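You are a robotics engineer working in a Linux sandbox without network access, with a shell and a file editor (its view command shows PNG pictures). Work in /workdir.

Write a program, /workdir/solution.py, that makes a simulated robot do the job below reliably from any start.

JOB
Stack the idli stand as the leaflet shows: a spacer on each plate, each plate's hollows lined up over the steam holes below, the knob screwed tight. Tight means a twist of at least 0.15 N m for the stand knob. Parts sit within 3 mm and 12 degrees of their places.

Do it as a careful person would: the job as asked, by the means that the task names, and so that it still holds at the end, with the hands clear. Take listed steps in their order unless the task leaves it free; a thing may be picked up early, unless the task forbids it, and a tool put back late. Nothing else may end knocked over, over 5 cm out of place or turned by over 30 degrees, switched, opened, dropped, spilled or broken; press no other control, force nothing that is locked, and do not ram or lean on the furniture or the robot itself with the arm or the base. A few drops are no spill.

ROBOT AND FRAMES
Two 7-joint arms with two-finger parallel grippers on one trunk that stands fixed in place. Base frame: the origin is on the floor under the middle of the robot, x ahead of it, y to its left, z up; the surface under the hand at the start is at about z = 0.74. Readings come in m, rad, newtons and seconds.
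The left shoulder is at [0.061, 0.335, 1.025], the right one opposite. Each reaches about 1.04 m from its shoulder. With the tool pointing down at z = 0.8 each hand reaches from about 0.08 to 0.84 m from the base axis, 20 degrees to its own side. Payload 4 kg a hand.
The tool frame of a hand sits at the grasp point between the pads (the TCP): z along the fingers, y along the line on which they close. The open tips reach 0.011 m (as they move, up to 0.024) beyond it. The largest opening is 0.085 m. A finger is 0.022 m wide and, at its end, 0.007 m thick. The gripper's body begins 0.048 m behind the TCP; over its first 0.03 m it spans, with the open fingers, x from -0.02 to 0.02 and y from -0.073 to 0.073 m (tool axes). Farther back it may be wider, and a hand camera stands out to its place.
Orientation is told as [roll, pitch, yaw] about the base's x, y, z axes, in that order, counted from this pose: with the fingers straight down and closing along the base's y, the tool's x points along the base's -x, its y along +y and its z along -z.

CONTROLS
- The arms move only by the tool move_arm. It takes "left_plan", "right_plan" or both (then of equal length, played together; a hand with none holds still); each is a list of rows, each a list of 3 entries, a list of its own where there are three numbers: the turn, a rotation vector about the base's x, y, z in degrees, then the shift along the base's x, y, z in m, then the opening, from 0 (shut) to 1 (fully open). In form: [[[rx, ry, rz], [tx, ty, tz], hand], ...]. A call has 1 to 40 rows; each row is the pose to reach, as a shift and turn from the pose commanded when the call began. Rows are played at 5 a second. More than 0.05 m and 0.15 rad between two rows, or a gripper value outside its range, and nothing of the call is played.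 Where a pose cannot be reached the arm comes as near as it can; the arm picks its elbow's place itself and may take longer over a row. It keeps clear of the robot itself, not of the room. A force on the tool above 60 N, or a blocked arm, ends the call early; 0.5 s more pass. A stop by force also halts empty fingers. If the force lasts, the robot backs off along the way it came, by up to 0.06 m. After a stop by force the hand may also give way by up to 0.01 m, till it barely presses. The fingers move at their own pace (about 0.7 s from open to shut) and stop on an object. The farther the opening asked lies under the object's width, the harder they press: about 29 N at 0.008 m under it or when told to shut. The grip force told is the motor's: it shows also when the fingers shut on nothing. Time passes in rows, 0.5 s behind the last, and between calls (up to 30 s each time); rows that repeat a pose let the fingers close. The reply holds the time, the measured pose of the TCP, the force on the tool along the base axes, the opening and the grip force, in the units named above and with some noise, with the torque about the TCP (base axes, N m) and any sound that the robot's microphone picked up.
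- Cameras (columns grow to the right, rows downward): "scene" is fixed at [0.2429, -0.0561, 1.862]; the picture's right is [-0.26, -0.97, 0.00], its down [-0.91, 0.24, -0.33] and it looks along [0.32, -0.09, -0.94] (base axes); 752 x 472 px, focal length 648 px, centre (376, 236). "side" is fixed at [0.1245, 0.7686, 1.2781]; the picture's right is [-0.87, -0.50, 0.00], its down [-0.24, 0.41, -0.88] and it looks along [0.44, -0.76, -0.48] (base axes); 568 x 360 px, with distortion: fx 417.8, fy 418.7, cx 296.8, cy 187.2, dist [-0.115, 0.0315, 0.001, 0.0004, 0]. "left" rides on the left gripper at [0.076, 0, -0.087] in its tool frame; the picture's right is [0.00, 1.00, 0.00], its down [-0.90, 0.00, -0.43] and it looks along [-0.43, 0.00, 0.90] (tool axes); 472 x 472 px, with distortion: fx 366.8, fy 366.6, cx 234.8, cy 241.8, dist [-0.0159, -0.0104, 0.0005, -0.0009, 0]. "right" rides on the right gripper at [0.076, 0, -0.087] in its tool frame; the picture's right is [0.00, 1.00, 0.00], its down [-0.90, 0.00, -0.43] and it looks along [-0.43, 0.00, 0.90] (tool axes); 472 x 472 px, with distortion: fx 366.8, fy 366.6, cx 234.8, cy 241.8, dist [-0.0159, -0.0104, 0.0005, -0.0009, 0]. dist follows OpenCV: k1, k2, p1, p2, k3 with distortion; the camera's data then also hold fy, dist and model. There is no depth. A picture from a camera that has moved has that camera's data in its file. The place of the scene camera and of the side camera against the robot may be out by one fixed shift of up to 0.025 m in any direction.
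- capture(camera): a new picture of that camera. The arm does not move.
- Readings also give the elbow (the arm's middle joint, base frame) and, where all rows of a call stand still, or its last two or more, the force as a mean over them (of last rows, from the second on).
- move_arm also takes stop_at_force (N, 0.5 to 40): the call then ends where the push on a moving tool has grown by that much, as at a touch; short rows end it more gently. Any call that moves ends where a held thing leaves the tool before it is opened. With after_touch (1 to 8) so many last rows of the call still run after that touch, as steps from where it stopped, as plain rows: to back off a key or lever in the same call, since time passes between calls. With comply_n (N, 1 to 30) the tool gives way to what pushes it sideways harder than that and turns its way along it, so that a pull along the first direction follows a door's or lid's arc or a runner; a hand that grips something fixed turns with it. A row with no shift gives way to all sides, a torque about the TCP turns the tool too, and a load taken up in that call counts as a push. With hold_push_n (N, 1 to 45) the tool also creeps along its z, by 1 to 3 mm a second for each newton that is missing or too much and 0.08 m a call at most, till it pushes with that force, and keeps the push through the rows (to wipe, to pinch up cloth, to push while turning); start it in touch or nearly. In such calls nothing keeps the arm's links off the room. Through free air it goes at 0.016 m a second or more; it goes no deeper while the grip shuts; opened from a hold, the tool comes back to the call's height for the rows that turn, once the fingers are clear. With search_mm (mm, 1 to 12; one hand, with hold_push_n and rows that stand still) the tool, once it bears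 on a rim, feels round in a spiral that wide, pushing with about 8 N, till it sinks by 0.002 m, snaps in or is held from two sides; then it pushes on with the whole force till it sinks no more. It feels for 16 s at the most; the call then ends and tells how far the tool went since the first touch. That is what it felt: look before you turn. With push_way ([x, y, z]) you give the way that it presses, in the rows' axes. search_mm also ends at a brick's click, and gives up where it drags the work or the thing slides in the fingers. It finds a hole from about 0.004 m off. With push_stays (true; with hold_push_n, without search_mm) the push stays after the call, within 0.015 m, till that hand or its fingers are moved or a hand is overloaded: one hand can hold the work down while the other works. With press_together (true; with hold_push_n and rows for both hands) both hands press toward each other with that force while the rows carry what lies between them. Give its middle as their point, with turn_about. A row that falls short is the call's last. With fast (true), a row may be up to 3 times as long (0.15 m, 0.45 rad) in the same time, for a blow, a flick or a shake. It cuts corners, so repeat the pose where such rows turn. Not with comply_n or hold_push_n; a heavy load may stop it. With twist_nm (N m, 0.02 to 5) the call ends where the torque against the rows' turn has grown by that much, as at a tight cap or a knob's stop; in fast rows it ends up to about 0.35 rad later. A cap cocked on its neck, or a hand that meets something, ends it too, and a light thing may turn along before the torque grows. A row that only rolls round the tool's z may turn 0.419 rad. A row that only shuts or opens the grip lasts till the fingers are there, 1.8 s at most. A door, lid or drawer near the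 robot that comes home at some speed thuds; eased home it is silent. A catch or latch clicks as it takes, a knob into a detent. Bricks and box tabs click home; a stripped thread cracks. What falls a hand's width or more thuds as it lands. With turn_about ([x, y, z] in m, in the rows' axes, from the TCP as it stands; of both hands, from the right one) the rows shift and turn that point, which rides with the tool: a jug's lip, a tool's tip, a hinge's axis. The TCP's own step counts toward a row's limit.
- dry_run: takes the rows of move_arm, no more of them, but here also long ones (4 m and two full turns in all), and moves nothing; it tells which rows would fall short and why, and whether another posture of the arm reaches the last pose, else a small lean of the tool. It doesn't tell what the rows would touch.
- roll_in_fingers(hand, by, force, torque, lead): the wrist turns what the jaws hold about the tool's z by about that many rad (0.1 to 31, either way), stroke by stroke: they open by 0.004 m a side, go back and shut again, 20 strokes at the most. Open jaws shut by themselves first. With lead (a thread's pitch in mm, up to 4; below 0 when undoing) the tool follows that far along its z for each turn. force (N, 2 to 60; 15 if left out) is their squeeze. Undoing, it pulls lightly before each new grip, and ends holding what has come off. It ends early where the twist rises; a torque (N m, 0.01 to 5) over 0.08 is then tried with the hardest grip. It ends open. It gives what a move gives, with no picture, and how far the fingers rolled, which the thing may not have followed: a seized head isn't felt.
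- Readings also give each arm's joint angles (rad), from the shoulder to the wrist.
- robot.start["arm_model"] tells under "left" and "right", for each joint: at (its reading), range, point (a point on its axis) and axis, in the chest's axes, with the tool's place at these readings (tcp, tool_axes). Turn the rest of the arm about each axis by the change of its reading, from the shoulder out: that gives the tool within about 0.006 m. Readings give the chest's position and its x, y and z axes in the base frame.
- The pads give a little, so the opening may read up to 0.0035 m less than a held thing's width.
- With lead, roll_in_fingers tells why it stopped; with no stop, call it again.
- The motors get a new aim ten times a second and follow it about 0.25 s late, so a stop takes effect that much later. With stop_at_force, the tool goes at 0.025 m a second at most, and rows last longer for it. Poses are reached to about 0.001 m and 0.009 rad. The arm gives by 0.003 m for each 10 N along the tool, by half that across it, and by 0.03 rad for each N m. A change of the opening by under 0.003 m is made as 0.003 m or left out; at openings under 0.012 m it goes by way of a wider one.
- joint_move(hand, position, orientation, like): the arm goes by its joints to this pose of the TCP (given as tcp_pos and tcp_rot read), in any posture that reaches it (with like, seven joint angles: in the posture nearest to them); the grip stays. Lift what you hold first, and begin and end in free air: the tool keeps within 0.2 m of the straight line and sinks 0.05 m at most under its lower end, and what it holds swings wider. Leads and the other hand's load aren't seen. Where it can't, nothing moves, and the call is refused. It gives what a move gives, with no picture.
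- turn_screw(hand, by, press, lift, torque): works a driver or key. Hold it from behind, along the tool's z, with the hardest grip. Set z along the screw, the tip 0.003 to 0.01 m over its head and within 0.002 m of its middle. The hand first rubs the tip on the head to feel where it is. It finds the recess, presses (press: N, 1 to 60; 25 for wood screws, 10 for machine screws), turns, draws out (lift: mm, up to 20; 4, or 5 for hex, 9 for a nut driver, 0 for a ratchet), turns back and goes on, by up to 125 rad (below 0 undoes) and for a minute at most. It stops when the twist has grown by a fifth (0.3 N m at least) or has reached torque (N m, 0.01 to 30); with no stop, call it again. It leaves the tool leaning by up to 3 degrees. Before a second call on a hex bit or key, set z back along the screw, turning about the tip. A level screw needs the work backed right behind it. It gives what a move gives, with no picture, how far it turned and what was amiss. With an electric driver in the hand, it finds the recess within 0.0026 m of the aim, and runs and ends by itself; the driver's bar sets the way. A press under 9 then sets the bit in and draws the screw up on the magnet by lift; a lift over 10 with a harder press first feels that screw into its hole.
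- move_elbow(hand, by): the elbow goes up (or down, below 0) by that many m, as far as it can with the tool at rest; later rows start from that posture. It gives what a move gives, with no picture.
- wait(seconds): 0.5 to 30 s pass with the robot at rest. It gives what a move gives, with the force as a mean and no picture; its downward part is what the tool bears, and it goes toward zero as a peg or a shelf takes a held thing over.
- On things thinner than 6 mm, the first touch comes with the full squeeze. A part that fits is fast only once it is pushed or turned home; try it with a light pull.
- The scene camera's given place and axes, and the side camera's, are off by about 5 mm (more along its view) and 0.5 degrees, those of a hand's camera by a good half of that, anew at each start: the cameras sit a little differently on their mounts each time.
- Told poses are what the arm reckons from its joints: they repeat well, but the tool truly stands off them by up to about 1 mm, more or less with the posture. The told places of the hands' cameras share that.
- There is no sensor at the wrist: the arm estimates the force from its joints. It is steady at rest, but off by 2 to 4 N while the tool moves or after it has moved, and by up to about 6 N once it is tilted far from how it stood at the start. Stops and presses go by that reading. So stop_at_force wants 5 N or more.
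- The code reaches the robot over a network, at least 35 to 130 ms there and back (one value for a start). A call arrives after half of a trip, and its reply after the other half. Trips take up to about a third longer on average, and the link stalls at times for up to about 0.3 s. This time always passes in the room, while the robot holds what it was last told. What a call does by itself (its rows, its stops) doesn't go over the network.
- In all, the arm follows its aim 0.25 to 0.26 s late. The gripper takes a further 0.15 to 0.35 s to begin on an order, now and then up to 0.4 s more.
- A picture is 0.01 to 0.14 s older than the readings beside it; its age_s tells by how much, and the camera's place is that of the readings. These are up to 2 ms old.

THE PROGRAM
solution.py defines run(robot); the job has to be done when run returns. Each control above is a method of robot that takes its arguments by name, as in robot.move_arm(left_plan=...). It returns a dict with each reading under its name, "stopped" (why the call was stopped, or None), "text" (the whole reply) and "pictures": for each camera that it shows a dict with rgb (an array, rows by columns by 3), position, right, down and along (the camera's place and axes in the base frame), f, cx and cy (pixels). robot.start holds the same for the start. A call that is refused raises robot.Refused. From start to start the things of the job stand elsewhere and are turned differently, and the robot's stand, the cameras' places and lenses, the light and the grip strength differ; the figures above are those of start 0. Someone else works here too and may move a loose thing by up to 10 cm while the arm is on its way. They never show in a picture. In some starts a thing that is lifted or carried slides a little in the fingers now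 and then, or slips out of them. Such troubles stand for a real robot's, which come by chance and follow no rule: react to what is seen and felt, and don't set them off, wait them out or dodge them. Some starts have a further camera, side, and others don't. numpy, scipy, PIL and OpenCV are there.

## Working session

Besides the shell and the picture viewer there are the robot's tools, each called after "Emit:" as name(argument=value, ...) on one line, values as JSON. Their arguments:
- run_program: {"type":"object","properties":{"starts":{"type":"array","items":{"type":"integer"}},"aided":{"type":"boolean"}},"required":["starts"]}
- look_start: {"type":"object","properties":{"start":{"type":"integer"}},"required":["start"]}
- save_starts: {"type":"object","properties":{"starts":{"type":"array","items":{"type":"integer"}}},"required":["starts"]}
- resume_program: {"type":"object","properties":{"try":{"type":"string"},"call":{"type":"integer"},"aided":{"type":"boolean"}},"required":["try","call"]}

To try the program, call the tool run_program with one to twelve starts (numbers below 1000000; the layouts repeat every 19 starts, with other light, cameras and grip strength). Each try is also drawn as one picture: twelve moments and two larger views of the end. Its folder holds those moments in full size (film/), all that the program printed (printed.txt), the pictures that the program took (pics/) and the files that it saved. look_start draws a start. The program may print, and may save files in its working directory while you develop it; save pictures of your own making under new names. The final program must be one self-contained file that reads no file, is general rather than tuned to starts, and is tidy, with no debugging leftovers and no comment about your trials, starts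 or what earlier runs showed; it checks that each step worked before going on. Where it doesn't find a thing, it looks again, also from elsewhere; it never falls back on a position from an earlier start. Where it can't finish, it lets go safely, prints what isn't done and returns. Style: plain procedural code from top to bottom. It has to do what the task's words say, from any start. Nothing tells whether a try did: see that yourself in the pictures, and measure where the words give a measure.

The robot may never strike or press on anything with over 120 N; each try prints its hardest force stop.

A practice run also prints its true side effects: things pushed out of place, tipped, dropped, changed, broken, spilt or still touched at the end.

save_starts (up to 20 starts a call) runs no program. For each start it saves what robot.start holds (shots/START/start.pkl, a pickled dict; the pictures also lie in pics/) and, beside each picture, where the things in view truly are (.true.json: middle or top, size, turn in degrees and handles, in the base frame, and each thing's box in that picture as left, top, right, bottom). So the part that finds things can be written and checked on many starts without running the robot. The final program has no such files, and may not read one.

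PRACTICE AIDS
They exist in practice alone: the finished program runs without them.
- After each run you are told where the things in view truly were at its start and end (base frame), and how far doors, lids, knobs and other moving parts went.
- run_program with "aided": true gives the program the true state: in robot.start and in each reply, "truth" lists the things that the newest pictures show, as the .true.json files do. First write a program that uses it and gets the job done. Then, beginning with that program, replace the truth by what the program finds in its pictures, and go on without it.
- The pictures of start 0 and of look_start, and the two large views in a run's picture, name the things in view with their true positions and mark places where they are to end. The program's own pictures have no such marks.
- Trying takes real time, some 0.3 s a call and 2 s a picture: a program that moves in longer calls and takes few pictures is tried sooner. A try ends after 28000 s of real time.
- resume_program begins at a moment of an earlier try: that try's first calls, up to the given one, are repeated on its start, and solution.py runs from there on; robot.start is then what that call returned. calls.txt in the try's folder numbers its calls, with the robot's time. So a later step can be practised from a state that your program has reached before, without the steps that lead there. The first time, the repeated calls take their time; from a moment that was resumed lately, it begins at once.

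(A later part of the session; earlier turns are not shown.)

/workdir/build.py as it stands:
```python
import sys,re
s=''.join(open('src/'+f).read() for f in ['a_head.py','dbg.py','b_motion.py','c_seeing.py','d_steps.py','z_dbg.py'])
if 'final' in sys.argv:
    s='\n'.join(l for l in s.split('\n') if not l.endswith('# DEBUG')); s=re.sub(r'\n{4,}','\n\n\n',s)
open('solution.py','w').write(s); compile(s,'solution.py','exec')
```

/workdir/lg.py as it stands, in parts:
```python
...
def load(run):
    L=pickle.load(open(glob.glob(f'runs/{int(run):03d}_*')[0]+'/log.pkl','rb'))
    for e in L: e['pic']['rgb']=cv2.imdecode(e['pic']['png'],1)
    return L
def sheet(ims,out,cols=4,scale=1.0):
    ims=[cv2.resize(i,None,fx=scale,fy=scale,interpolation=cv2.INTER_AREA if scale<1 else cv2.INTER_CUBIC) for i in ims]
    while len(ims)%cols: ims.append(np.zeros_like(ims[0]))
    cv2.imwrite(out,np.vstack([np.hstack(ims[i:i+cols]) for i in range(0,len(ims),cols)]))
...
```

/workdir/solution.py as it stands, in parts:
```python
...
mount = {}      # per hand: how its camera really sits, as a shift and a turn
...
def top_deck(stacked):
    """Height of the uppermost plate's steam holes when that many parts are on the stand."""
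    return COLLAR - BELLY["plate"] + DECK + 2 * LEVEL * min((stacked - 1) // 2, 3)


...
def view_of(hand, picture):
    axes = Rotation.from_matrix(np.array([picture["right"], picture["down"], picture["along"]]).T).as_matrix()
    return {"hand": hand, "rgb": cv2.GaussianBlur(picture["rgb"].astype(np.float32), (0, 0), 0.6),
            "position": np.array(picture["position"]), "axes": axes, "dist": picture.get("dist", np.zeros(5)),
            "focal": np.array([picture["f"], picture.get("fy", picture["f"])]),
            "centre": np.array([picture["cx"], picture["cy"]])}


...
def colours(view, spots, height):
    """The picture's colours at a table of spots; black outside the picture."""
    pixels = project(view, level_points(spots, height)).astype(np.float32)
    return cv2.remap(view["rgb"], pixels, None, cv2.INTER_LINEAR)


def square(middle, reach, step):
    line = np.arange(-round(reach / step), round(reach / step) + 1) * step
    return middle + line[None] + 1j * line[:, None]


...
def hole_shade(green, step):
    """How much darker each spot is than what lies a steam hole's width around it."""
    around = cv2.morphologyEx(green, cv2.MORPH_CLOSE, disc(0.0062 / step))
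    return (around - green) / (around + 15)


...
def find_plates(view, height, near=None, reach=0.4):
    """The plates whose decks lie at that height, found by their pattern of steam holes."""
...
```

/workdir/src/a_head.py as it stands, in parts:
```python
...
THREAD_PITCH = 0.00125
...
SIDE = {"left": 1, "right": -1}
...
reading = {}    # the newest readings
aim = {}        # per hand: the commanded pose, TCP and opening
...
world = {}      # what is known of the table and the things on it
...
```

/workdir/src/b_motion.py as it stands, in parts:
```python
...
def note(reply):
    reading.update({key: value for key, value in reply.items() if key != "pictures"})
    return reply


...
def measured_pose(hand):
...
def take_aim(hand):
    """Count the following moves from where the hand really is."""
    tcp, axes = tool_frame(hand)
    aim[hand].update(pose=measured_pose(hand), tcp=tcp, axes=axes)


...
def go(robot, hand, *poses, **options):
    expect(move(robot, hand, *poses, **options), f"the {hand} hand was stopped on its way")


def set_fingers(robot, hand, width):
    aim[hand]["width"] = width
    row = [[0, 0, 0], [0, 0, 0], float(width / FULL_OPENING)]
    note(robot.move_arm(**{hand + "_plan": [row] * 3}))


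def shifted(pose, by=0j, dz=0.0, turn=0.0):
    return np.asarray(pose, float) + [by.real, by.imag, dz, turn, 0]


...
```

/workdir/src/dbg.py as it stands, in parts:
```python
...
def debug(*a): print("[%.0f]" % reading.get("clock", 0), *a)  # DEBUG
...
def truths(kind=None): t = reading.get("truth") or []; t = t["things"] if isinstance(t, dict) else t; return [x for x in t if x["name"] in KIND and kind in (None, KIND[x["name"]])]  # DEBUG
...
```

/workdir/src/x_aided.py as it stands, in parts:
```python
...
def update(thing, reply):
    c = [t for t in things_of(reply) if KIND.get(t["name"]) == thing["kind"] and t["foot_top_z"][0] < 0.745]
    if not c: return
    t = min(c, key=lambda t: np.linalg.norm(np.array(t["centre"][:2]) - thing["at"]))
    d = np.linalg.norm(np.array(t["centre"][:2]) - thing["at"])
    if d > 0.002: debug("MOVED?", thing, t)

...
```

```bash
cd /workdir && for s in 7 8 10 12; do echo "=== $s"; grep -v "^\[[0-9]*\] \(step\|see \|TRUTH\|watch\|stand \|table\|yaw off\)" runs/016_start$s/printed.txt | sed 's/array//g; s/  */ /g' | cut -c1-170 | head -70; done
```

```text
=== 7
[50] stock (0.5783+0.056j) [('plate', (0.462+0.458j)), ('plate', (0.442-0.441j)), ('plate', (0.599+0.251j)), ('plate', (0.572-0.165j)), ('spacer', (0.423-0.17j)), ('space
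[77] calibrated left [-0.2694 -2.6573 0.5888] [ 0.0334 0.0919 -0.204 ] [0.5993 0.254 0.0655 0. ] [0.0648 0.134 ]
[98] calibrated right [ 2.3719 -1.838 4.7799] [-0.1546 0.0258 -0.329 ] [ 0.5695 -0.1645 1.2914 0.0002] [0.1126 0.2303]
[107] stock (0.5779+0.0589j) [('plate', (0.463+0.461j)), ('plate', (0.599+0.254j)), ('plate', (0.441-0.442j)), ('plate', (0.569-0.164j)), ('spacer', (0.423-0.169j)), ('sp
[118] plan knob 0.57 ('right', ([ 0.4766, 0.0793, 0.7491, -30. , 0. ]), ([ 0.43 , -0.045 , 0.7491, -30. , 0. ]))
[135] picked knob -0.0 0.0316 41.1 ((0.3+0.1j), 6.0, 'tilt', 0, 'yaw', 120)
[158] plan plate 0.74 ('left', ([ 0.5989, 0.2543, 0.7571, 255. , 37. ]), ([ 0.5779, 0.0589, 0.7731, 255. , 37. ]))
[171] picked plate -0.0 0.018 42.0 ((0.6-0.4j), -3.1, 'tilt', 0, 'yaw', 199)
[176] carried ((-0+0j), -3.3, 'tilt', 0, 'yaw', 199)
[182] peck 0j 13.4 ((0.6-0.5j), -2.7, 'tilt', 0, 'yaw', 199)
[191] seat True [0.3691 0.0667 0.0258]
[200] plan spacer 0.73 ('left', ([ 0.4465, 0.1751, 0.7431, 225. , 37. ]), ([ 0.579 , 0.0584, 0.7871, 255. , 37. ]))
[212] picked spacer 0.0001 0.0176 43.3 ((1.5+0.2j), 5.3, 'tilt', 0, 'yaw', 81)
[216] carried ((1+0j), 5.2, 'tilt', 0, 'yaw', 81)
[223] peck 0j 13.6 ((1.2-0.2j), 5.5, 'tilt', 0, 'yaw', 81)
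[231] seat True [ 0.5112 -0.1574 -0.3804]
[238] plan plate 0.75 ('right', ([ 0.5694, -0.1642, 0.7571, -240. , 25. ]), ([ 0.5787, 0.0589, 0.8051, -265.3189, 25. ]))
Setback: the fingers missed the plate.
[284] stock (0.5785+0.0588j) [('plate', (0.463+0.461j)), ('plate', (0.547-0.216j)), ('plate', (0.441-0.442j)), ('spacer', (0.423-0.169j)), ('spacer', (0.342+0.061j)), ('s
[298] plan plate 0.87 ('right', ([ 0.5467, -0.2164, 0.7571, -225. , 25. ]), ([ 0.5785, 0.0588, 0.8051, -250.7151, 25. ]))
[311] picked plate 0.0003 0.018 42.3 ((0.6-0.1j), -3.6, 'tilt', 0, 'yaw', 299)
[316] carried ((-0.2+0.3j), -4.0, 'tilt', 0, 'yaw', 300)
[323] peck 0j 13.1 ((-0.4+0.3j), -4.0, 'tilt', 0, 'yaw', 300)
[330] seat True [ 0.4235 -0.01 0.5858]
[338] plan spacer 0.91 ('right', ([ 0.4234, -0.1689, 0.7431, -225. , 25. ]), ([ 0.5796, 0.059 , 0.8191, -255. , 25. ]))
[350] picked spacer 0.0001 0.0176 42.7 ((0.3-0.1j), 5.0, 'tilt', 0, 'yaw', 5)
[355] carried ((-0.1+0.9j), 4.2, 'tilt', 0, 'yaw', 5)
[361] peck 0j 12.8 ((0.4+0.7j), 4.7, 'tilt', 0, 'yaw', 5)
[368] seat True [-0.0563 -0.5499 0.0818]
[374] plan plate 1.2 ('left', ([ 0.463 , 0.4608, 0.7571, 270. , 25. ]), ([ 0.5797, 0.0588, 0.8371, 234.6064, 25. ]))
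[390] picked plate 0.0002 0.0172 42.8 ((1.3+0.4j), -3.2, 'tilt', 0, 'yaw', 218)
[395] carried ((0.4+0.1j), -3.6, 'tilt', 0, 'yaw', 218)
[402] peck 0j 12.9 ((0.6+0.4j), -3.2, 'tilt', 0, 'yaw', 218)
[408] seat True [-0.1615 -0.1846 0.3833]
[416] plan spacer 0.82 ('right', ([ 0.3424, 0.0607, 0.7431, -225. , 15. ]), ([ 0.579 , 0.0582, 0.8511, -255. , 15. ]))
[428] picked spacer -0.0002 0.0172 42.9 ((0.2+1j), 4.6, 'tilt', 0, 'yaw', 37)
[433] carried ((0.1+0.8j), 4.4, 'tilt', 0, 'yaw', 38)
[440] peck 0j 12.4 ((0.3+0.5j), 4.3, 'tilt', 0, 'yaw', 38)
[445] seat True [0.0038 0.549 0.4338]
[452] plan plate 1.4 ('right', ([ 0.4412, -0.4416, 0.7571, -225. , 15. ]), ([ 0.579 , 0.0585, 0.8691, -263.1308, 15. ]))
[465] picked plate 0.0002 0.0172 42.9 ((0.4-0.1j), -3.2, 'tilt', 0, 'yaw', 218)
[471] carried ((-0.1+0.6j), -3.7, 'tilt', 0, 'yaw', 218)
[478] peck 0j 12.5 ((0.3+0.6j), -3.6, 'tilt', 0, 'yaw', 217)
[482] seat True [0.0154 0.1223 0.4683]
[490] plan spacer 0.77 ('left', ([ 0.3488, 0.0135, 0.7431, 210. , 15. ]), ([ 0.5797, 0.0588, 0.8831, 240. , 15. ]))
[501] picked spacer 0.0002 0.0172 42.9 ((0.9-0.1j), 5.1, 'tilt', 0, 'yaw', 218)
[506] carried ((0.9-0.6j), 5.3, 'tilt', 1, 'yaw', 217)
[513] peck 0j 13.1 ((1.2-0.1j), 5.0, 'tilt', 0, 'yaw', 217)
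[517] seat True [ 0.7112 -0.2849 -0.5145]
[523] plan knob 0.69 ('right', ([ 0.432 , -0.0452, 0.7491, -240. , 25. ]), ([ 0.5794, 0.0594, 0.9121, -270. , 25. ]))
[534] picked knob 0.0001 0.0316 40.3 ((0.5+0.3j), 6.2, 'tilt', 0, 'yaw', 330)
[538] carried ((0.5+0.3j), 5.4, 'tilt', 1, 'yaw', 330)
[545] peck 0j 3.6 ((-0+0.1j), 5.5, 'tilt', 0, 'yaw', 330)
[551] strokes ('left', ([ 0.5794, 0.0582, 0.9121, 255. , 0. ]), 270) 1.0153086831208316
[694] knob 1890 ([0.579, 0.059, 0.912], -29.0) ([0.579, 0.059], 48.0) rel 283.0 [45.0, 0.0, 44.0, -94.0]
[738] knob 2160 ([0.579, 0.059, 0.911], 62.0) ([0.579, 0.059], 49.0) rel 13.0 [46.0, 1.0, 45.0, -93.0]
[775] knob 2310 ([0.579, 0.059, 0.911], -78.0) ([0.579, 0.059], 11.0) rel 271.0 [8.0, -38.0, 6.0, -133.0]
Done: the stand is stacked and the knob tightened with 0.37 N m.
=== 8
[53] stock (0.5097+0.0005j) [('plate', (0.57+0.237j)), ('plate', (0.551-0.2j)), ('plate', (0.409-0.36j)), ('plate', (0.398+0.349j)), ('spacer', (0.624-0.018j)), ('spacer'
[79] calibrated left [-0.6191 -2.9342 -0.4301] [ 0.3057 -0.2962 0.4123] [0.5683 0.2422 0.1401 0.0003] [0.0579 0.1629]
[106] calibrated right [1.1534 0.09 6.3282] [ 0.1842 -0.1527 0.2108] [ 0.5495 -0.1997 1.1309 0.001 ] [0.1008 0.229 ]
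[109] stock (0.51+0.001j) [('plate', (0.568+0.242j)), ('plate', (0.55-0.2j)), ('plate', (0.41-0.359j)), ('plate', (0.397+0.356j)), ('spacer', (0.62-0.014j)), ('spacer', (
[121] plan plate 0.76 ('right', ([ 0.5497, -0.1998, 0.7577, -240. , 37. ]), ([ 0.51 , 0.001 , 0.7737, -240. , 37. ]))
[136] picked plate -0.0003 0.0181 23.4 ((-0.7-0.7j), -3.5, 'tilt', 0, 'yaw', 305)
[140] carried (-0.1j, -2.9, 'tilt', 0, 'yaw', 305)
[147] peck 0j 12.8 ((-0.2-0.7j), -2.9, 'tilt', 0, 'yaw', 305)
[156] seat True [ 0.2457 0.0444 -0.0603]
[166] plan spacer 0.76 ('right', ([ 0.3571, -0.0635, 0.7437, -240. , 37. ]), ([ 0.5097, 0.0011, 0.7877, -240. , 37. ]))
[177] picked spacer -0.0002 0.0173 24.2 ((1.2-0.9j), 4.0, 'tilt', 0, 'yaw', 214)
[182] carried ((0.9-0.1j), 4.5, 'tilt', 0, 'yaw', 214)
[190] peck 0j 12.5 ((1.1-1j), 3.9, 'tilt', 0, 'yaw', 214)
[197] seat True [ 0.2804 -0.2275 0.352 ]
[204] plan spacer 1.98 ('right', ([ 0.6203, -0.0145, 0.7437, -195. , 0. ]), ([ 0.435 , -0.145 , 0.7437, -195. , 0. ]))
[217] picked spacer -0.0004 0.0181 23.5 ((-1.5-0.1j), 4.0, 'tilt', 0, 'yaw', 276)
[236] plan plate 0.81 ('left', ([ 0.5683, 0.2424, 0.7577, 240. , 25. ]), ([ 0.5096, 0.0005, 0.8057, 251.6826, 25. ]))
[249] picked plate -0.0001 0.0173 23.9 ((0.7-0.6j), -3.9, 'tilt', 0, 'yaw', 218)
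[254] carried (0j, -4.0, 'tilt', 0, 'yaw', 217)
[261] peck 0j 13.0 ((1.2-0.1j), -3.7, 'tilt', 0, 'yaw', 217)
[268] seat True [0.5925 0.0804 0.2111]
[277] plan spacer 0.65 ('right', ([ 0.435 , -0.145 , 0.7437, -240. , 25. ]), ([ 0.5109, 0.0022, 0.8197, -240. , 25. ]))
[289] picked spacer 0.0001 0.0173 23.6 ((-0.1-0.8j), 4.1, 'tilt', 0, 'yaw', 322)
[293] carried ((-0.4-0.4j), 4.4, 'tilt', 0, 'yaw', 322)
[300] peck 0j 12.8 ((-0.4-0.5j), 4.1, 'tilt', 0, 'yaw', 322)
[307] seat True [0.0046 0.2276 0.0119]
[314] plan plate 1.11 ('left', ([ 0.3968, 0.3557, 0.7577, 210. , 25. ]), ([ 0.51 , 0.0013, 0.8377, 241.0757, 25. ]))
[329] picked plate 0.0002 0.0181 23.9 ((1.1-0j), -3.4, 'tilt', 0, 'yaw', 273)
[334] carried ((0.2-0.2j), -3.6, 'tilt', 1, 'yaw', 273)
[341] peck 0j 12.7 ((0.7+0.2j), -4.0, 'tilt', 0, 'yaw', 274)
[347] seat True [-0.2396 -0.0075 -0.1897]
[356] plan spacer 0.61 ('right', ([ 0.3299, 0.0731, 0.7437, -240. , 0. ]), ([ 0.5107, 0.0022, 0.8517, -270. , 0. ]))
[369] picked spacer 0.0001 0.0177 24.1 ((-0.1-1j), 3.6, 'tilt', 0, 'yaw', 246)
[374] carried (-0.7j, 4.1, 'tilt', 1, 'yaw', 246)
[380] peck 0j 13.0 ((0.2-0.2j), 3.3, 'tilt', 0, 'yaw', 246)
[386] seat True [0.1324 0.1297 0.7358]
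[392] plan plate 1.11 ('right', ([ 0.4098, -0.3591, 0.7577, -225. , 15. ]), ([ 0.5096, 0.0019, 0.8697, -218.1211, 15. ]))
[408] picked plate -0.0002 0.0173 24.3 ((-0.6-0.2j), -4.0, 'tilt', 0, 'yaw', 326)
[414] carried ((-1.1-0.5j), -4.0, 'tilt', 0, 'yaw', 325)
[421] peck 0j 13.0 ((-1-0.6j), -3.7, 'tilt', 0, 'yaw', 326)
[425] seat True [-0.0123 -0.0495 -0.0884]
[434] plan spacer 0.73 ('left', ([ 0.3343, 0.1248, 0.7437, 195. , 15. ]), ([ 0.5098, 0.002 , 0.8837, 195. , 15. ]))
[447] picked spacer -0.0 0.0181 23.8 ((0.8-0.3j), 4.6, 'tilt', 0, 'yaw', 308)
[452] carried ((0.8+0.4j), 3.9, 'tilt', 0, 'yaw', 308)
[458] peck 0j 13.1 ((1.1-0.5j), 4.5, 'tilt', 0, 'yaw', 308)
[462] seat True [ 0.5207 -0.1464 0.0773]
[470] plan knob 0.82 ('right', ([ 0.3526, -0.1933, 0.7497, -195. , 15. ]), ([ 0.511 , 0.0018, 0.9127, -195. , 15. ]))
[482] picked knob -0.0002 0.0315 24.0 ((-0.3-0.3j), 6.0, 'tilt', 0, 'yaw', 158)
[487] carried ((-0.3+0.3j), 5.4, 'tilt', 0, 'yaw', 158)
[494] peck 0j 4.2 ((-0.4+0.4j), 5.5, 'tilt', 0, 'yaw', 158)
[501] strokes ('left', ([ 0.5098, 0.0018, 0.9127, 240. , 0. ]), 270) 0.8508485255290199
[646] knob 1890 ([0.509, 0.001, 0.912], -128.0) ([0.509, 0.001], 26.0) rel 206.0 [-1.0, 43.0, 89.0, 42.0]
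[693] knob 2160 ([0.514, 0.0, 0.912], -38.0) ([0.514, 0.0], 25.0) rel 297.0 [-3.0, 42.0, 87.0, 40.0]
[739] knob 2430 ([0.51, 0.004, 0.911], 110.0) ([0.51, 0.004], -73.0) rel 183.0 [-100.0, -57.0, -12.0, -59.0]
[765] knob 2475 ([0.511, 0.005, 0.911], 81.0) ([0.511, 0.005], -102.0) rel 183.0 [-129.0, -85.0, -40.0, -88.0]
Done: the stand is stacked and the knob tightened with 0.27 N m.
=== 10
[43] stock (0.4728-0.013j) [('plate', (0.516-0.505j)), ('plate', (0.579+0.233j)), ('plate', (0.608-0.237j)), ('plate', (0.399+0.326j)), ('spacer', (0.587-0.051j)), ('spac
[67] calibrated left [0.7958 0.7845 2.3082] [ 0.0342 -0.1704 -0.0998] [0.5777 0.2314 0.2339 0.0002] [0.0669 0.1571]
[94] calibrated right [ 1.2927 -0.8568 4.317 ] [-0.1613 -0.0317 0.0609] [ 0.6054 -0.2347 1.5252 0.0005] [0.116 0.2289]
[102] stock (0.472-0.0114j) [('plate', (0.515-0.503j)), ('plate', (0.578+0.232j)), ('plate', (0.606-0.235j)), ('plate', (0.399+0.325j)), ('spacer', (0.585-0.05j)), ('spac
[113] plan spacer 0.55 ('left', ([ 0.3645, -0.0187, 0.7433, 225. , 25. ]), ([ 0.425 , 0.155 , 0.7433, 225. , 25. ]))
[125] picked spacer 0.0003 0.0181 30.9 ((1.1+0.3j), 4.7, 'tilt', 0, 'yaw', 230)
[142] plan plate 0.88 ('right', ([ 0.6056, -0.235 , 0.7573, -255. , 37. ]), ([ 0.472 , -0.0114, 0.7733, -225. , 37. ]))
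[156] picked plate 0.0004 0.0181 30.7 ((0.4+0j), -3.7, 'tilt', 0, 'yaw', 162)
[161] carried ((-0.3+0.1j), -3.6, 'tilt', 0, 'yaw', 162)
[168] peck 0j 12.9 ((0.3+0.6j), -3.4, 'tilt', 0, 'yaw', 162)
[176] seat True [0.4095 0.0584 0.176 ]
[186] plan spacer 0.84 ('left', ([ 0.3222, -0.0467, 0.7433, 45. , 37. ]), ([ 0.4733, -0.0118, 0.7873, 45. , 37. ]))
[204] picked spacer -0.0001 0.0172 31.1 ((0.8+0.2j), 4.8, 'tilt', 1, 'yaw', 147)
[208] carried ((0.4+0.1j), 4.8, 'tilt', 0, 'yaw', 147)
[215] peck 0j 13.1 ((0.7-0.1j), 4.8, 'tilt', 0, 'yaw', 147)
[222] seat True [-0.1452 -0.4204 -0.0364]
[236] plan plate 0.82 ('left', ([ 0.5779, 0.2319, 0.7573, 255. , 25. ]), ([ 0.4727, -0.0121, 0.8053, 223.9364, 25. ]))
[249] picked plate 0.0005 0.0176 31.0 ((0.5-0.6j), -3.4, 'tilt', 0, 'yaw', 208)
[254] carried ((0.5+0.2j), -3.5, 'tilt', 0, 'yaw', 209)
[261] peck 0j 12.8 ((0.3-0.5j), -3.6, 'tilt', 0, 'yaw', 209)
[268] seat True [-0.2775 -0.2882 0.0368]
[276] plan spacer 0.66 ('left', ([ 0.425 , 0.155 , 0.7433, 225. , 25. ]), ([ 0.4733, -0.0127, 0.8193, 225. , 25. ]))
[287] picked spacer -0.0001 0.0181 30.6 ((0.4+0j), 4.8, 'tilt', 0, 'yaw', 230)
[292] carried ((0.1-0.3j), 4.7, 'tilt', 0, 'yaw', 227)
[298] peck 0j 12.9 ((-0-0.8j), 4.5, 'tilt', 0, 'yaw', 227)
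[304] seat True [-0.0436 0.1523 -0.1641]
[311] plan plate 1.04 ('left', ([ 0.3992, 0.3246, 0.7573, 225. , 25. ]), ([ 0.4733, -0.0125, 0.8373, 223.292 , 25. ]))
[326] picked plate -0.0001 0.0172 30.4 ((0.2-0.6j), -3.6, 'tilt', 0, 'yaw', 254)
[328] move fell short left [ 0.399 0.325 0.787 225. 25. ] [0.0002 0.0002 0.0002] ['stopped in row 5 (left hand): the held thing left the tool; the commanded pose is now t
Setback: the left hand was stopped on its way.
[360] stock (0.4736-0.0127j) [('plate', (0.515-0.503j)), ('plate', (0.401+0.324j)), ('spacer', (0.585-0.049j)), ('spacer', (0.338-0.226j)), ('knob', (0.43-0.149j))]
[373] plan plate 1.04 ('left', ([ 0.4006, 0.324 , 0.7573, 210. , 25. ]), ([ 0.4736, -0.0127, 0.8373, 210.4552, 25. ]))
[388] picked plate -0.0004 0.0181 30.9 ((0.3+0.2j), -3.6, 'tilt', 0, 'yaw', 267)
[393] carried ((0.1-0.5j), -3.9, 'tilt', 0, 'yaw', 267)
[399] peck 0j 12.7 ((0.1+0.1j), -3.7, 'tilt', 0, 'yaw', 267)
[405] seat True [-0.3479 0.0215 0.2395]
[413] plan spacer 0.83 ('right', ([ 0.3378, -0.2262, 0.7433, -195. , 15. ]), ([ 0.473 , -0.0127, 0.8513, -195. , 15. ]))
[426] picked spacer 0.0003 0.0176 30.8 ((0.8-0j), 4.3, 'tilt', 0, 'yaw', 184)
[430] carried ((0.2-0.3j), 4.0, 'tilt', 0, 'yaw', 184)
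[437] peck 0j 12.9 ((0.4+0.1j), 4.5, 'tilt', 0, 'yaw', 184)
[442] seat True [0.0079 0.2356 0.5185]
[450] plan spacer 1.89 ('right', ([ 0.585 , -0.0491, 0.7433, -210. , 15. ]), ([ 0.47 , -0.25 , 0.7433, -210. , 15. ]))
[460] picked spacer 0.0001 0.0176 31.2 ((0.3+0.2j), 5.0, 'tilt', 0, 'yaw', 356)
[478] plan plate 1.19 ('right', ([ 0.5148, -0.5033, 0.7573, -285. , 0. ]), ([ 0.4733, -0.0129, 0.8693, -211.8189, 0. ]))
[494] picked plate -0.0001 0.0172 31.1 ((0.2+0.4j), -3.1, 'tilt', 0, 'yaw', 104)
[500] carried ((0.1-0j), -3.5, 'tilt', 0, 'yaw', 105)
[506] peck 0j 13.2 ((-0.2+0.6j), -3.1, 'tilt', 0, 'yaw', 105)
[511] seat True [ 0.0962 0.1244 -0.1395]
[520] plan spacer 0.73 ('right', ([ 0.47 , -0.25 , 0.7433, -225. , 15. ]), ([ 0.4731, -0.0126, 0.8833, -225. , 15. ]))
[531] picked spacer 0.0005 0.0181 30.6 ((1.2-0j), 4.5, 'tilt', 0, 'yaw', 11)
Setback: the stand is no longer where it was.
[580] stock (0.4732-0.0126j) [('spacer', (0.471-0.25j)), ('knob', (0.43-0.149j))]
[592] plan spacer 0.74 ('right', ([ 0.4706, -0.2497, 0.7433, -210. , 15. ]), ([ 0.4732, -0.0126, 0.8833, -210. , 15. ]))
[603] picked spacer -0.0003 0.0176 30.7 ((-0-0.1j), 4.6, 'tilt', 0, 'yaw', 356)
[608] carried ((0.1+0.7j), 4.5, 'tilt', 0, 'yaw', 356)
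[614] peck 0j 13.8 ((0.4+0.5j), 4.5, 'tilt', 0, 'yaw', 356)
[618] seat True [0.0508 0.4513 0.0099]
[625] plan knob 0.61 ('right', ([ 0.4299, -0.149 , 0.7493, -255. , 25. ]), ([ 0.4728, -0.0122, 0.9123, -255. , 25. ]))
[635] picked knob 0.0002 0.0316 30.8 ((0.6-0.2j), 6.6, 'tilt', 0, 'yaw', 238)
[639] carried ((0.2+0.4j), 5.8, 'tilt', 0, 'yaw', 238)
[646] peck 0j 4.5 ((0.1+0.1j), 6.1, 'tilt', 0, 'yaw', 239)
[652] strokes ('right', ([ 0.4729, -0.0127, 0.9123, -30. , 0. ]), 270) 0.9523470675319581
[800] knob 1890 ([0.473, -0.012, 0.912], -107.0) ([0.473, -0.012], -12.0) rel 265.0 [-93.0, 42.0, 87.0, -138.0]
[843] knob 2160 ([0.473, -0.012, 0.911], -17.0) ([0.473, -0.012], -12.0) rel 355.0 [-93.0, 42.0, 87.0, -138.0]
[870] knob 2235 ([0.474, -0.01, 0.911], -92.0) ([0.474, -0.01], -18.0) rel 286.0 [-99.0, 36.0, 81.0, -144.0]
Done: the stand is stacked and the knob tightened with 0.21 N m.
=== 12
[50] stock (0.7178-0.0401j) [('plate', (0.5-0.405j)), ('plate', (0.53+0.329j)), ('plate', (0.7-0.251j)), ('plate', (0.681+0.176j)), ('spacer', (0.528-0.231j)), ('spacer',
[75] calibrated left [-1.2238 1.7137 0.3785] [-0.1184 0.0936 0.0144] [0.5293 0.3259 0.4925 0.0003] [0.105 0.2128]
[100] calibrated right [ 4.1319 -2.0581 -2.8569] [-0.2024 -0.1805 0.0748] [ 0.497 -0.4064 0.0324 -0.0005] [0.1276 0.28 ]
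[108] stock (0.7161-0.0416j) [('plate', (0.497-0.406j)), ('plate', (0.529+0.326j)), ('plate', (0.698-0.253j)), ('plate', (0.68+0.173j)), ('spacer', (0.525-0.232j)), ('spa
[119] plan plate 0.81 ('right', ([ 0.6977, -0.2529, 0.7569, -285. , 37. ]), ([ 0.7161, -0.0416, 0.7729, -285. , 37. ]))
[133] picked plate -0.0003 0.0173 34.7 ((-1.9+0.5j), -3.0, 'tilt', 0, 'yaw', 1)
[137] carried ((-1.4+0.3j), -2.8, 'tilt', 0, 'yaw', 1)
[144] peck 0j 12.8 ((-1.6-0j), -3.1, 'tilt', 0, 'yaw', 0)
[152] seat True [0.5294 0.1024 0.4374]
[162] plan spacer 0.82 ('right', ([ 0.5181, -0.0565, 0.7429, -255. , 37. ]), ([ 0.7177, -0.0401, 0.7869, -285. , 37. ]))
[174] picked spacer 0.0002 0.0176 35.1 ((-0.2+0.3j), 4.9, 'tilt', 0, 'yaw', 32)
[178] carried ((-0.7+1.2j), 4.1, 'tilt', 0, 'yaw', 32)
[185] peck 0j 12.7 ((-1.3-0.3j), 4.8, 'tilt', 0, 'yaw', 32)
[193] seat True [ 0.2283 -0.0966 0.6188]
[200] plan plate 0.77 ('left', ([ 0.6805, 0.1732, 0.7569, 300. , 25. ]), ([ 0.7171, -0.0404, 0.8049, 308.209 , 25. ]))
[213] picked plate -0.0001 0.0176 35.1 ((0.1+0.1j), -2.8, 'tilt', 0, 'yaw', 172)
[218] carried ((-0+0.4j), -2.4, 'tilt', 0, 'yaw', 173)
[224] peck 0j 12.9 (0.5j, -3.0, 'tilt', 0, 'yaw', 173)
[231] seat True [-0.0143 -0.5308 -0.2195]
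[239] plan spacer 0.85 ('right', ([ 0.5147, -0.1707, 0.7429, -240. , 25. ]), ([ 0.7171, -0.0423, 0.8189, -300. , 25. ]))
[251] picked spacer -0.0002 0.0176 35.4 ((-0.6+0.7j), 5.1, 'tilt', 0, 'yaw', 8)
[256] carried ((-1.2-0.7j), 4.4, 'tilt', 1, 'yaw', 8)
[263] peck 0j 13.1 ((-0.7-0j), 4.2, 'tilt', 1, 'yaw', 8)
[270] seat True [ 0.2743 -0.0226 0.4824]
[276] plan plate 1.27 ('right', ([ 0.4967, -0.406 , 0.7569, -285. , 25. ]), ([ 0.7175, -0.0404, 0.8369, -300.3794, 25. ]))
[290] picked plate 0.0002 0.0179 34.9 ((-0.2+1.2j), -2.8, 'tilt', 0, 'yaw', 17)
[296] carried ((-1.1-0.4j), -3.7, 'tilt', 0, 'yaw', 17)
[302] peck 0j 12.7 ((-0.3-0.2j), -3.2, 'tilt', 0, 'yaw', 17)
[308] seat True [ 0.4746 -0.1172 0.2788]
[317] plan spacer 0.92 ('right', ([ 0.5248, -0.2321, 0.7429, -240. , 25. ]), ([ 0.7185, -0.0394, 0.8509, -300. , 25. ]))
[329] picked spacer -0.0 0.0176 34.8 ((0.1+1.4j), 4.8, 'tilt', 0, 'yaw', 63)
Setback: the stand is no longer where it was.
[382] stock (0.7184-0.0412j) [('plate', (0.529+0.326j)), ('spacer', (0.524-0.232j)), ('spacer', (0.429-0.071j)), ('knob', (0.431-0.154j))]
[394] plan spacer 0.91 ('right', ([ 0.5237, -0.2322, 0.7429, -240. , 25. ]), ([ 0.7184, -0.0412, 0.8509, -300. , 25. ]))
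[406] picked spacer 0.0002 0.0176 34.7 ((0.2+1.1j), 5.0, 'tilt', 0, 'yaw', 63)
[411] carried ((-0.8-0.7j), 4.2, 'tilt', 0, 'yaw', 63)
[418] peck 0j 13.0 ((-0.8-0.1j), 4.1, 'tilt', 0, 'yaw', 63)
[423] seat True [ 0.2268 -0.9027 0.7824]
[430] plan plate 1.3 ('left', ([ 0.529 , 0.3262, 0.7569, 285. , 37. ]), ([ 0.7182, -0.0397, 0.8689, 287.6046, 37. ]))
[443] picked plate -0.0002 0.0179 34.5 ((-0.3+0.5j), -2.9, 'tilt', 0, 'yaw', 193)
[449] carried ((-0.6-0.1j), -3.8, 'tilt', 0, 'yaw', 193)
[455] peck 0j 13.0 ((-0.9-0j), -2.9, 'tilt', 0, 'yaw', 193)
[460] seat True [ 0.0145 -0.5206 0.3374]
[468] plan spacer 0.96 ('right', ([ 0.4287, -0.071 , 0.7429, -240. , 25. ]), ([ 0.7186, -0.0415, 0.8829, -300. , 25. ]))
[479] picked spacer -0.0 0.0179 34.4 (0.8j, 4.7, 'tilt', 0, 'yaw', 166)
[484] carried ((-1.3-0.3j), 4.8, 'tilt', 0, 'yaw', 167)
[491] peck 0j 12.8 ((-0.6-0.5j), 3.9, 'tilt', 0, 'yaw', 166)
[495] seat True [-0.2301 -0.2803 0.6805]
[502] plan knob 1.01 ('right', ([ 0.4306, -0.1543, 0.7489, -240. , 25. ]), ([ 0.7189, -0.04 , 0.9119, -300. , 25. ]))
[513] picked knob 0.0 0.0317 34.1 ((0.3+1.4j), 7.5, 'tilt', 0, 'yaw', 75)
[518] carried ((-0.6+0.1j), 6.1, 'tilt', 0, 'yaw', 75)
[525] peck 0j 4.4 ((-0.5+0.2j), 6.5, 'tilt', 0, 'yaw', 75)
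[531] strokes None inf
Setback: the knob is out of reach.
[564] stock (0.7191-0.0409j) []
[576] strokes None inf
Setback: the knob is out of reach.
[610] stock (0.7194-0.0407j) []
[619] strokes None inf
Setback: the knob is out of reach.
Not done: tightening the knob
```

```bash
cd /workdir && python - <<'EOF'
import pickle,cv2,numpy as np,lg
ims=[]
for s,ts in ((0,(471,480)),(10,(535,)),(12,(333,))):
    L=pickle.load(open(f'runs/016_start{s}/log.pkl','rb'))
    for t in ts:
        e=min(L,key=lambda e:abs(e['reading']['clock']-t)); im=cv2.imdecode(e['pic']['png'],1)[:,:,::-1].copy()
        cv2.putText(im,f"{s} {e['reading']['clock']:.0f} {e['tag']}",(4,465),0,0.7,(0,255,255),2); ims.append(im)
lg.sheet(ims,'v/m.png',4,0.9)
EOF
```

```text
(no output)
```

View /workdir/v/m.png

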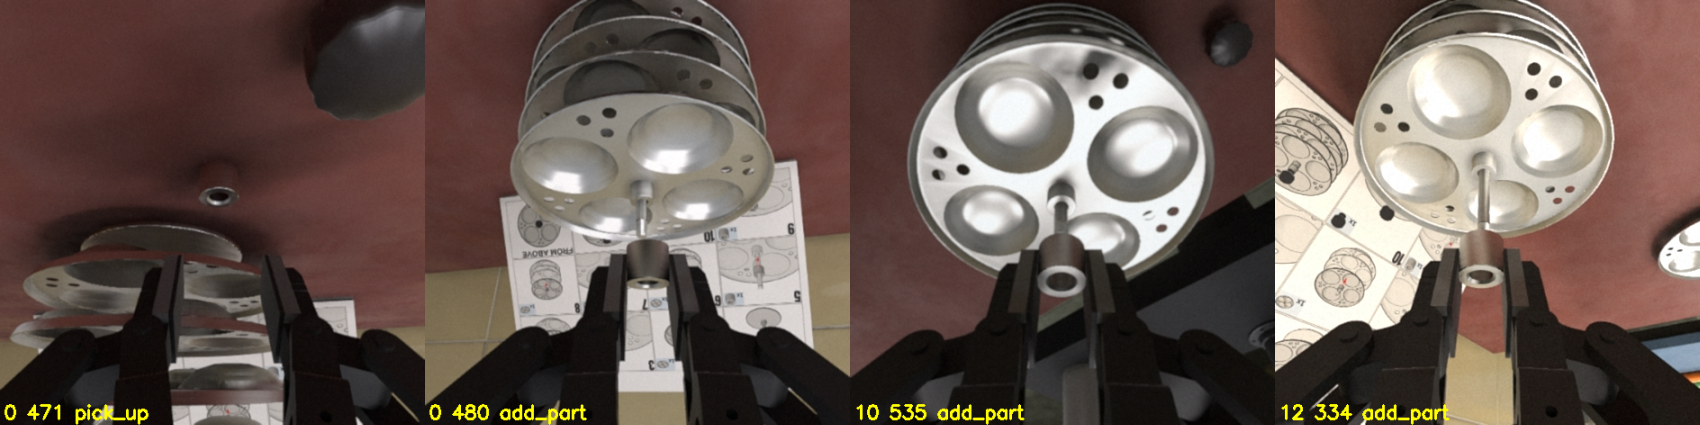

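```bash
cd /workdir && awk '$2>498 && $2<530' runs/016_start8/calls.txt; cat > src/x_press.py <<'EOF'
def run(robot):
    note(robot.start); hand = "left"
    world.update(table=0.7407, stacked=9, turned=0)
    for h in SIDE:
        aim[h] = {"pose": np.array([0, 0, 0, 240., 0]), "width": reading[h + "_width"]}
        take_aim(h)
    def st(tag):
        r = note(robot.capture(camera=hand)); k, b = truths("knob"), truths("base")
        debug(tag, np.round(measured_pose(hand), 4), reading[hand + "_ft_force"], k and (k[0]["centre"], k[0]["yaw"]), b and (b[0]["centre"][:2], b[0]["yaw"]), k and b and (k[0]["yaw"] - b[0]["yaw"]) % 360)
    st("start")
    p = np.array([0.5098, 0.0018, 0.9127, 240, 0])
    go(robot, hand, p)
    for s in range(7):
        q = shifted(p, dz=-s * 0.00094)
        go(robot, hand, q)
        set_fingers(robot, hand, 0.02)
        T = []; F = []
        for t in range(30, 271, 30):
            go(robot, hand, shifted(q, dz=-t / 360 * THREAD_PITCH, turn=-t)); T.append(reading[hand + "_torque"][2]); F.append(reading[hand + "_ft_force"])
            if s == 0 or t % 90 == 0: st("  %d %d" % (s, t))
        set_fingers(robot, hand, 0.048)
        debug("torques", np.mean(T).round(2), T, np.mean(F, 0))
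    T = []; F = []
    for s in range(2):
        go(robot, hand, q)
        for t in range(30, 271, 30):
            go(robot, hand, shifted(q, turn=-t)); T.append(reading[hand + "_torque"][2]); F.append(reading[hand + "_ft_force"])
    debug("air", np.mean(T).round(2), T, np.mean(F, 0))
EOF
cat src/a_head.py src/dbg.py src/b_motion.py src/c_seeing.py src/x_press.py > solution.py
```

```text
270 501.0 s move_arm
271 504.0 s move_arm
272 504.1 s capture
273 506.2 s move_arm
274 508.3 s move_arm
275 509.1 s move_arm
276 510.8 s move_arm
277 515.2 s move_arm
278 519.4 s move_arm
279 521.1 s move_arm
280 525.5 s move_arm
281 529.8 s move_arm
```

Emit:
resume_program(try="016_start8", call=274, aided=true)

```text
start 8: the program ran to its end; ended at 759 s after 141 calls; force stops 0; side effects: none; picture: runs/017_start8/film.png
truly, at the start (base frame, m): idli stand base middle [0.51, 0.0, 0.824], turned 90.0 degrees; idli plate middle [0.568, 0.242, 0.754], turned 98.0 degrees; plate spacer middle [0.329, 0.072, 0.748], turned 5.0 degrees; idli plate middle [0.55, -0.2, 0.754], turned 65.0 degrees; plate spacer middle [0.358, -0.064, 0.748], turned -16.0 degrees; idli plate middle [0.397, 0.355, 0.754], turned 123.0 degrees; plate spacer middle [0.334, 0.124, 0.748], turned 143.0 degrees; idli plate middle [0.41, -0.36, 0.754], turned 103.0 degrees; plate spacer middle [0.621, -0.014, 0.748], turned 81.0 degrees; stand knob middle [0.352, -0.194, 0.755], turned -37.0 degrees; idli stand leaflet middle [0.809, 0.094, 0.873], turned -85.0 degrees
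truly, at the end (base frame, m): idli stand base middle [0.508, 0.002, 0.824], turned 38.0 degrees; idli plate middle [0.508, 0.002, 0.802], turned 56.0 degrees; plate spacer middle [0.508, 0.002, 0.856], turned -75.0 degrees; idli plate middle [0.508, 0.002, 0.77], turned 12.0 degrees; plate spacer middle [0.508, 0.002, 0.792], turned -79.0 degrees; idli plate middle [0.508, 0.002, 0.834], turned 101.0 degrees; plate spacer middle [0.508, 0.002, 0.888], turned 90.0 degrees; idli plate middle [0.508, 0.002, 0.866], turned 54.0 degrees; plate spacer middle [0.508, 0.002, 0.824], turned 28.0 degrees; stand knob middle [0.508, 0.002, 0.912], turned -128.0 degrees; idli stand leaflet middle [0.809, 0.094, 0.873], turned -85.0 degrees
 0.0018  0.9109 59.9887  0.    ] [-2.3, -0.3, 5.8] ([0.509, 0.002, 0.916], -38.0) ([0.509, 0.002], 65.0) 257.0
[590]   2 270 [  0.5109   0.0028   0.9105 -29.9084  -0.1146] [-1.5, 3.3, 5.6] ([0.511, 0.003, 0.916], -127.0) ([0.511, 0.003], 64.0) 169.0
[592] torques 0.11 [0.05, 0.02, 0.04, 0.16, 0.13, 0.0, 0.17, 0.26, 0.16] [-1.5333  1.1889  3.9333]
[608]   3 90 [  0.51     0.0013   0.9093 149.7139  -0.1146] [1.5, 0.6, 2.2] ([0.512, 0.0, 0.916], 142.0) ([0.512, 0.0], 61.0) 81.0
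[614]   3 180 [ 0.5099  0.0015  0.9091 59.9887 -0.1146] [-0.3, -0.5, 2.1] ([0.509, 0.0, 0.915], 52.0) ([0.509, 0.0], 57.0) 355.0
[619]   3 270 [  0.5096   0.0018   0.9088 -29.9084   0.1146] [-1.3, 0.6, 2.1] ([0.508, 0.002, 0.915], -37.0) ([0.508, 0.002], 54.0) 269.0
[621] torques 0.09 [0.18, 0.1, -0.08, 0.06, 0.11, 0.04, 0.17, 0.17, 0.03] [0.0111 0.3667 2.0556]
[637]   4 90 [  0.5097   0.0014   0.9084 149.8858  -0.    ] [-1.5, 0.9, 2.3] ([0.509, 0.002, 0.915], -127.0) ([0.509, 0.002], 53.0) 180.0
[643]   4 180 [ 0.5093  0.0019  0.9081 60.1033  0.1719] [-0.3, 0.9, 2.3] ([0.51, 0.003, 0.915], 143.0) ([0.51, 0.003], 53.0) 90.0
[648]   4 270 [  0.5096   0.0013   0.9078 -30.0803   0.    ] [-0.3, 1.0, 1.3] ([0.51, 0.001, 0.914], 53.0) ([0.51, 0.001], 50.0) 3.0
[650] torques 0.09 [0.09, 0.08, 0.17, 0.0, 0.19, 0.14, -0.02, 0.12, 0.02] [-0.7     1.0222  2.2222]
[666]   5 90 [  0.5096   0.0015   0.9079 150.1149  -0.    ] [-3.4, 1.2, 2.5] ([0.509, 0.002, 0.914], -37.0) ([0.509, 0.002], 47.0) 276.0
[672]   5 180 [ 0.5096  0.0024  0.9077 59.8168  0.1146] [-2.0, 2.6, 5.8] ([0.51, 0.003, 0.914], -128.0) ([0.51, 0.003], 46.0) 186.0
[678]   5 270 [  0.5097   0.0031   0.9073 -30.0803   0.0573] [-0.7, 3.3, 3.6] ([0.51, 0.003, 0.913], 143.0) ([0.51, 0.003], 46.0) 97.0
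[679] torques 0.15 [0.14, 0.11, 0.08, 0.13, 0.22, 0.16, 0.07, 0.26, 0.16] [-1.4333  1.0333  3.5889]
[695]   6 90 [  0.51     0.0005   0.9065 149.8853  -0.2292] [2.0, 0.1, 2.4] ([0.511, 0.0, 0.913], 52.0) ([0.511, 0.0], 43.0) 9.0
[701]   6 180 [ 0.5098  0.0013  0.9063 59.9887 -0.    ] [-0.1, -2.4, 2.3] ([0.509, 0.0, 0.913], -38.0) ([0.509, 0.0], 41.0) 281.0
[707]   6 270 [  0.5089   0.0017   0.9058 -30.023   -0.    ] [-1.7, -0.5, 1.8] ([0.508, 0.002, 0.912], -128.0) ([0.508, 0.002], 38.0) 194.0
[708] torques 0.12 [0.16, 0.16, 0.05, 0.02, 0.09, 0.13, 0.16, 0.17, 0.15] [-0.5111  0.0222  2.1556]
[759] air 0.06 [0.11, 0.17, 0.14, 0.08, 0.03, -0.05, 0.16, 0.07, 0.08, 0.1, 0.17, 0.0, -0.02, 0.09, -0.04, 0.03, -0.01, 0.06] [-0.3111  0.2222  1.9889]
```

```bash
cd /workdir && cut -c1-220 runs/017_start8/printed.txt
```

```text
[508] start [  0.5107   0.003    0.9123 239.7363  -0.1146] [-1.0, -0.2, 2.0] ([0.51, 0.001, 0.919], -37.0) ([0.51, 0.001], 90.0) 233.0
[514]   0 30 [  0.5101   0.0013   0.9129 210.1142  -0.    ] [-0.8, 0.2, 1.6] ([0.51, 0.001, 0.919], -67.0) ([0.51, 0.001], 90.0) 203.0
[516]   0 60 [  0.5101   0.0015   0.9128 179.7942   0.1719] [-0.3, -0.4, 2.1] ([0.51, 0.001, 0.919], -98.0) ([0.51, 0.001], 90.0) 172.0
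[518]   0 90 [  0.5099   0.0016   0.9127 150.0004   0.0573] [2.5, -1.4, 1.7] ([0.51, 0.002, 0.919], -128.0) ([0.51, 0.001], 90.0) 142.0
[520]   0 120 [  0.5099   0.0015   0.9126 120.0344   0.1146] [1.3, 0.9, 1.9] ([0.51, 0.001, 0.918], -158.0) ([0.51, 0.001], 90.0) 112.0
[522]   0 150 [ 0.5099  0.0016  0.9125 90.0116  0.1146] [-0.5, 1.3, 1.9] ([0.51, 0.001, 0.918], 172.0) ([0.51, 0.001], 90.0) 82.0
[524]   0 180 [ 0.5099  0.0016  0.9123 59.5874  0.1146] [0.2, 0.5, 4.5] ([0.51, 0.001, 0.918], 142.0) ([0.51, 0.001], 90.0) 52.0
[526]   0 210 [ 0.5099  0.0017  0.9123 30.0801  0.1146] [0.6, 0.5, 5.2] ([0.51, 0.001, 0.918], 112.0) ([0.51, 0.001], 90.0) 22.0
[528]   0 240 [ 0.51    0.0017  0.9122 -0.1719 -0.    ] [-1.6, 0.9, 3.9] ([0.51, 0.001, 0.918], 82.0) ([0.51, 0.001], 90.0) 352.0
[530]   0 270 [  0.5099   0.0018   0.9121 -29.6793   0.1146] [-1.4, -0.5, 3.8] ([0.51, 0.002, 0.918], 53.0) ([0.51, 0.001], 90.0) 323.0
[532] torques 0.12 [0.09, 0.12, 0.01, 0.15, 0.1, 0.05, 0.16, 0.11, 0.29] [0.     0.2222 2.9556]
[548]   1 90 [  0.5097   0.0016   0.9109 150.2871   0.1146] [-1.7, 1.3, -1.3] ([0.51, 0.002, 0.918], -37.0) ([0.51, 0.002], 90.0) 233.0
[554]   1 180 [ 0.5098  0.0021  0.9106 60.1028 -0.2292] [-1.7, 0.2, -2.6] ([0.51, 0.002, 0.917], -127.0) ([0.51, 0.002], 84.0) 149.0
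[560]   1 270 [  0.5103   0.0011   0.9102 -30.023   -0.    ] [0.1, 1.4, -1.8] ([0.51, 0.001, 0.917], 143.0) ([0.51, 0.001], 69.0) 74.0
[562] torques 0.05 [0.12, 0.05, 0.11, 0.12, -0.04, 0.1, 0.05, 0.01, -0.08] [-0.9778  0.5889 -1.0889]
[578]   2 90 [  0.5101   0.0026   0.9111 150.1722  -0.    ] [0.9, 2.4, 1.5] ([0.51, 0.003, 0.917], 53.0) ([0.51, 0.003], 67.0) 346.0
[584]   2 180 [ 0.5092  0.0018  0.9109 59.9887  0.    ] [-2.3, -0.3, 5.8] ([0.509, 0.002, 0.916], -38.0) ([0.509, 0.002], 65.0) 257.0
[590]   2 270 [  0.5109   0.0028   0.9105 -29.9084  -0.1146] [-1.5, 3.3, 5.6] ([0.511, 0.003, 0.916], -127.0) ([0.511, 0.003], 64.0) 169.0
[592] torques 0.11 [0.05, 0.02, 0.04, 0.16, 0.13, 0.0, 0.17, 0.26, 0.16] [-1.5333  1.1889  3.9333]
[608]   3 90 [  0.51     0.0013   0.9093 149.7139  -0.1146] [1.5, 0.6, 2.2] ([0.512, 0.0, 0.916], 142.0) ([0.512, 0.0], 61.0) 81.0
[614]   3 180 [ 0.5099  0.0015  0.9091 59.9887 -0.1146] [-0.3, -0.5, 2.1] ([0.509, 0.0, 0.915], 52.0) ([0.509, 0.0], 57.0) 355.0
[619]   3 270 [  0.5096   0.0018   0.9088 -29.9084   0.1146] [-1.3, 0.6, 2.1] ([0.508, 0.002, 0.915], -37.0) ([0.508, 0.002], 54.0) 269.0
[621] torques 0.09 [0.18, 0.1, -0.08, 0.06, 0.11, 0.04, 0.17, 0.17, 0.03] [0.0111 0.3667 2.0556]
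[637]   4 90 [  0.5097   0.0014   0.9084 149.8858  -0.    ] [-1.5, 0.9, 2.3] ([0.509, 0.002, 0.915], -127.0) ([0.509, 0.002], 53.0) 180.0
[643]   4 180 [ 0.5093  0.0019  0.9081 60.1033  0.1719] [-0.3, 0.9, 2.3] ([0.51, 0.003, 0.915], 143.0) ([0.51, 0.003], 53.0) 90.0
[648]   4 270 [  0.5096   0.0013   0.9078 -30.0803   0.    ] [-0.3, 1.0, 1.3] ([0.51, 0.001, 0.914], 53.0) ([0.51, 0.001], 50.0) 3.0
[650] torques 0.09 [0.09, 0.08, 0.17, 0.0, 0.19, 0.14, -0.02, 0.12, 0.02] [-0.7     1.0222  2.2222]
[666]   5 90 [  0.5096   0.0015   0.9079 150.1149  -0.    ] [-3.4, 1.2, 2.5] ([0.509, 0.002, 0.914], -37.0) ([0.509, 0.002], 47.0) 276.0
[672]   5 180 [ 0.5096  0.0024  0.9077 59.8168  0.1146] [-2.0, 2.6, 5.8] ([0.51, 0.003, 0.914], -128.0) ([0.51, 0.003], 46.0) 186.0
[678]   5 270 [  0.5097   0.0031   0.9073 -30.0803   0.0573] [-0.7, 3.3, 3.6] ([0.51, 0.003, 0.913], 143.0) ([0.51, 0.003], 46.0) 97.0
[679] torques 0.15 [0.14, 0.11, 0.08, 0.13, 0.22, 0.16, 0.07, 0.26, 0.16] [-1.4333  1.0333  3.5889]
[695]   6 90 [  0.51     0.0005   0.9065 149.8853  -0.2292] [2.0, 0.1, 2.4] ([0.511, 0.0, 0.913], 52.0) ([0.511, 0.0], 43.0) 9.0
[701]   6 180 [ 0.5098  0.0013  0.9063 59.9887 -0.    ] [-0.1, -2.4, 2.3] ([0.509, 0.0, 0.913], -38.0) ([0.509, 0.0], 41.0) 281.0
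[707]   6 270 [  0.5089   0.0017   0.9058 -30.023   -0.    ] [-1.7, -0.5, 1.8] ([0.508, 0.002, 0.912], -128.0) ([0.508, 0.002], 38.0) 194.0
[708] torques 0.12 [0.16, 0.16, 0.05, 0.02, 0.09, 0.13, 0.16, 0.17, 0.15] [-0.5111  0.0222  2.1556]
[759] air 0.06 [0.11, 0.17, 0.14, 0.08, 0.03, -0.05, 0.16, 0.07, 0.08, 0.1, 0.17, 0.0, -0.02, 0.09, -0.04, 0.03, -0.01, 0.06] [-0.3111  0.2222  1.9889]
```

```bash
cd /workdir && python build.py && cat > t_fit.py <<'EOF'
import pickle,cv2,numpy as np,lg,importlib,sys
import solution as S
def entry(run,t):
    L=pickle.load(open(f'runs/{run}/log.pkl','rb'))
    e=min(L,key=lambda e:abs(e['reading']['clock']-t)); return e
def setup(e):
    e['pic']['rgb']=cv2.imdecode(e['pic']['png'],1)
    S.mount.update(e['mount']); S.world.update(table=e['table'],colour=e['colour'],stand=e['stand'],stacked=e['stacked'])
    return S.view_of(e['hand'],e['pic'])
if __name__=='__main__':
    ims=[]
    for run,t in (('016_start0',480),('016_start10',535),('016_start12',334)):
        e=entry(run,t); v=setup(e); h=S.top_deck(e['stacked'])
        sp=S.square(e['stand'],0.1,0.0005); rgb=S.colours(v,sp,h); sh=S.hole_shade(rgb[...,1],0.0005)
        ims+= [rgb[...,::-1].astype(np.uint8), cv2.cvtColor((sh*400).clip(0,255).astype(np.uint8),cv2.COLOR_GRAY2BGR)]
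        print(S.find_plates(v,h,e['stand'],0.03))
    lg.sheet(ims[0::2]+ims[1::2],'v/m.png',3,1.0)
EOF
python t_fit.py
```

```text
[]
[]
[]
```

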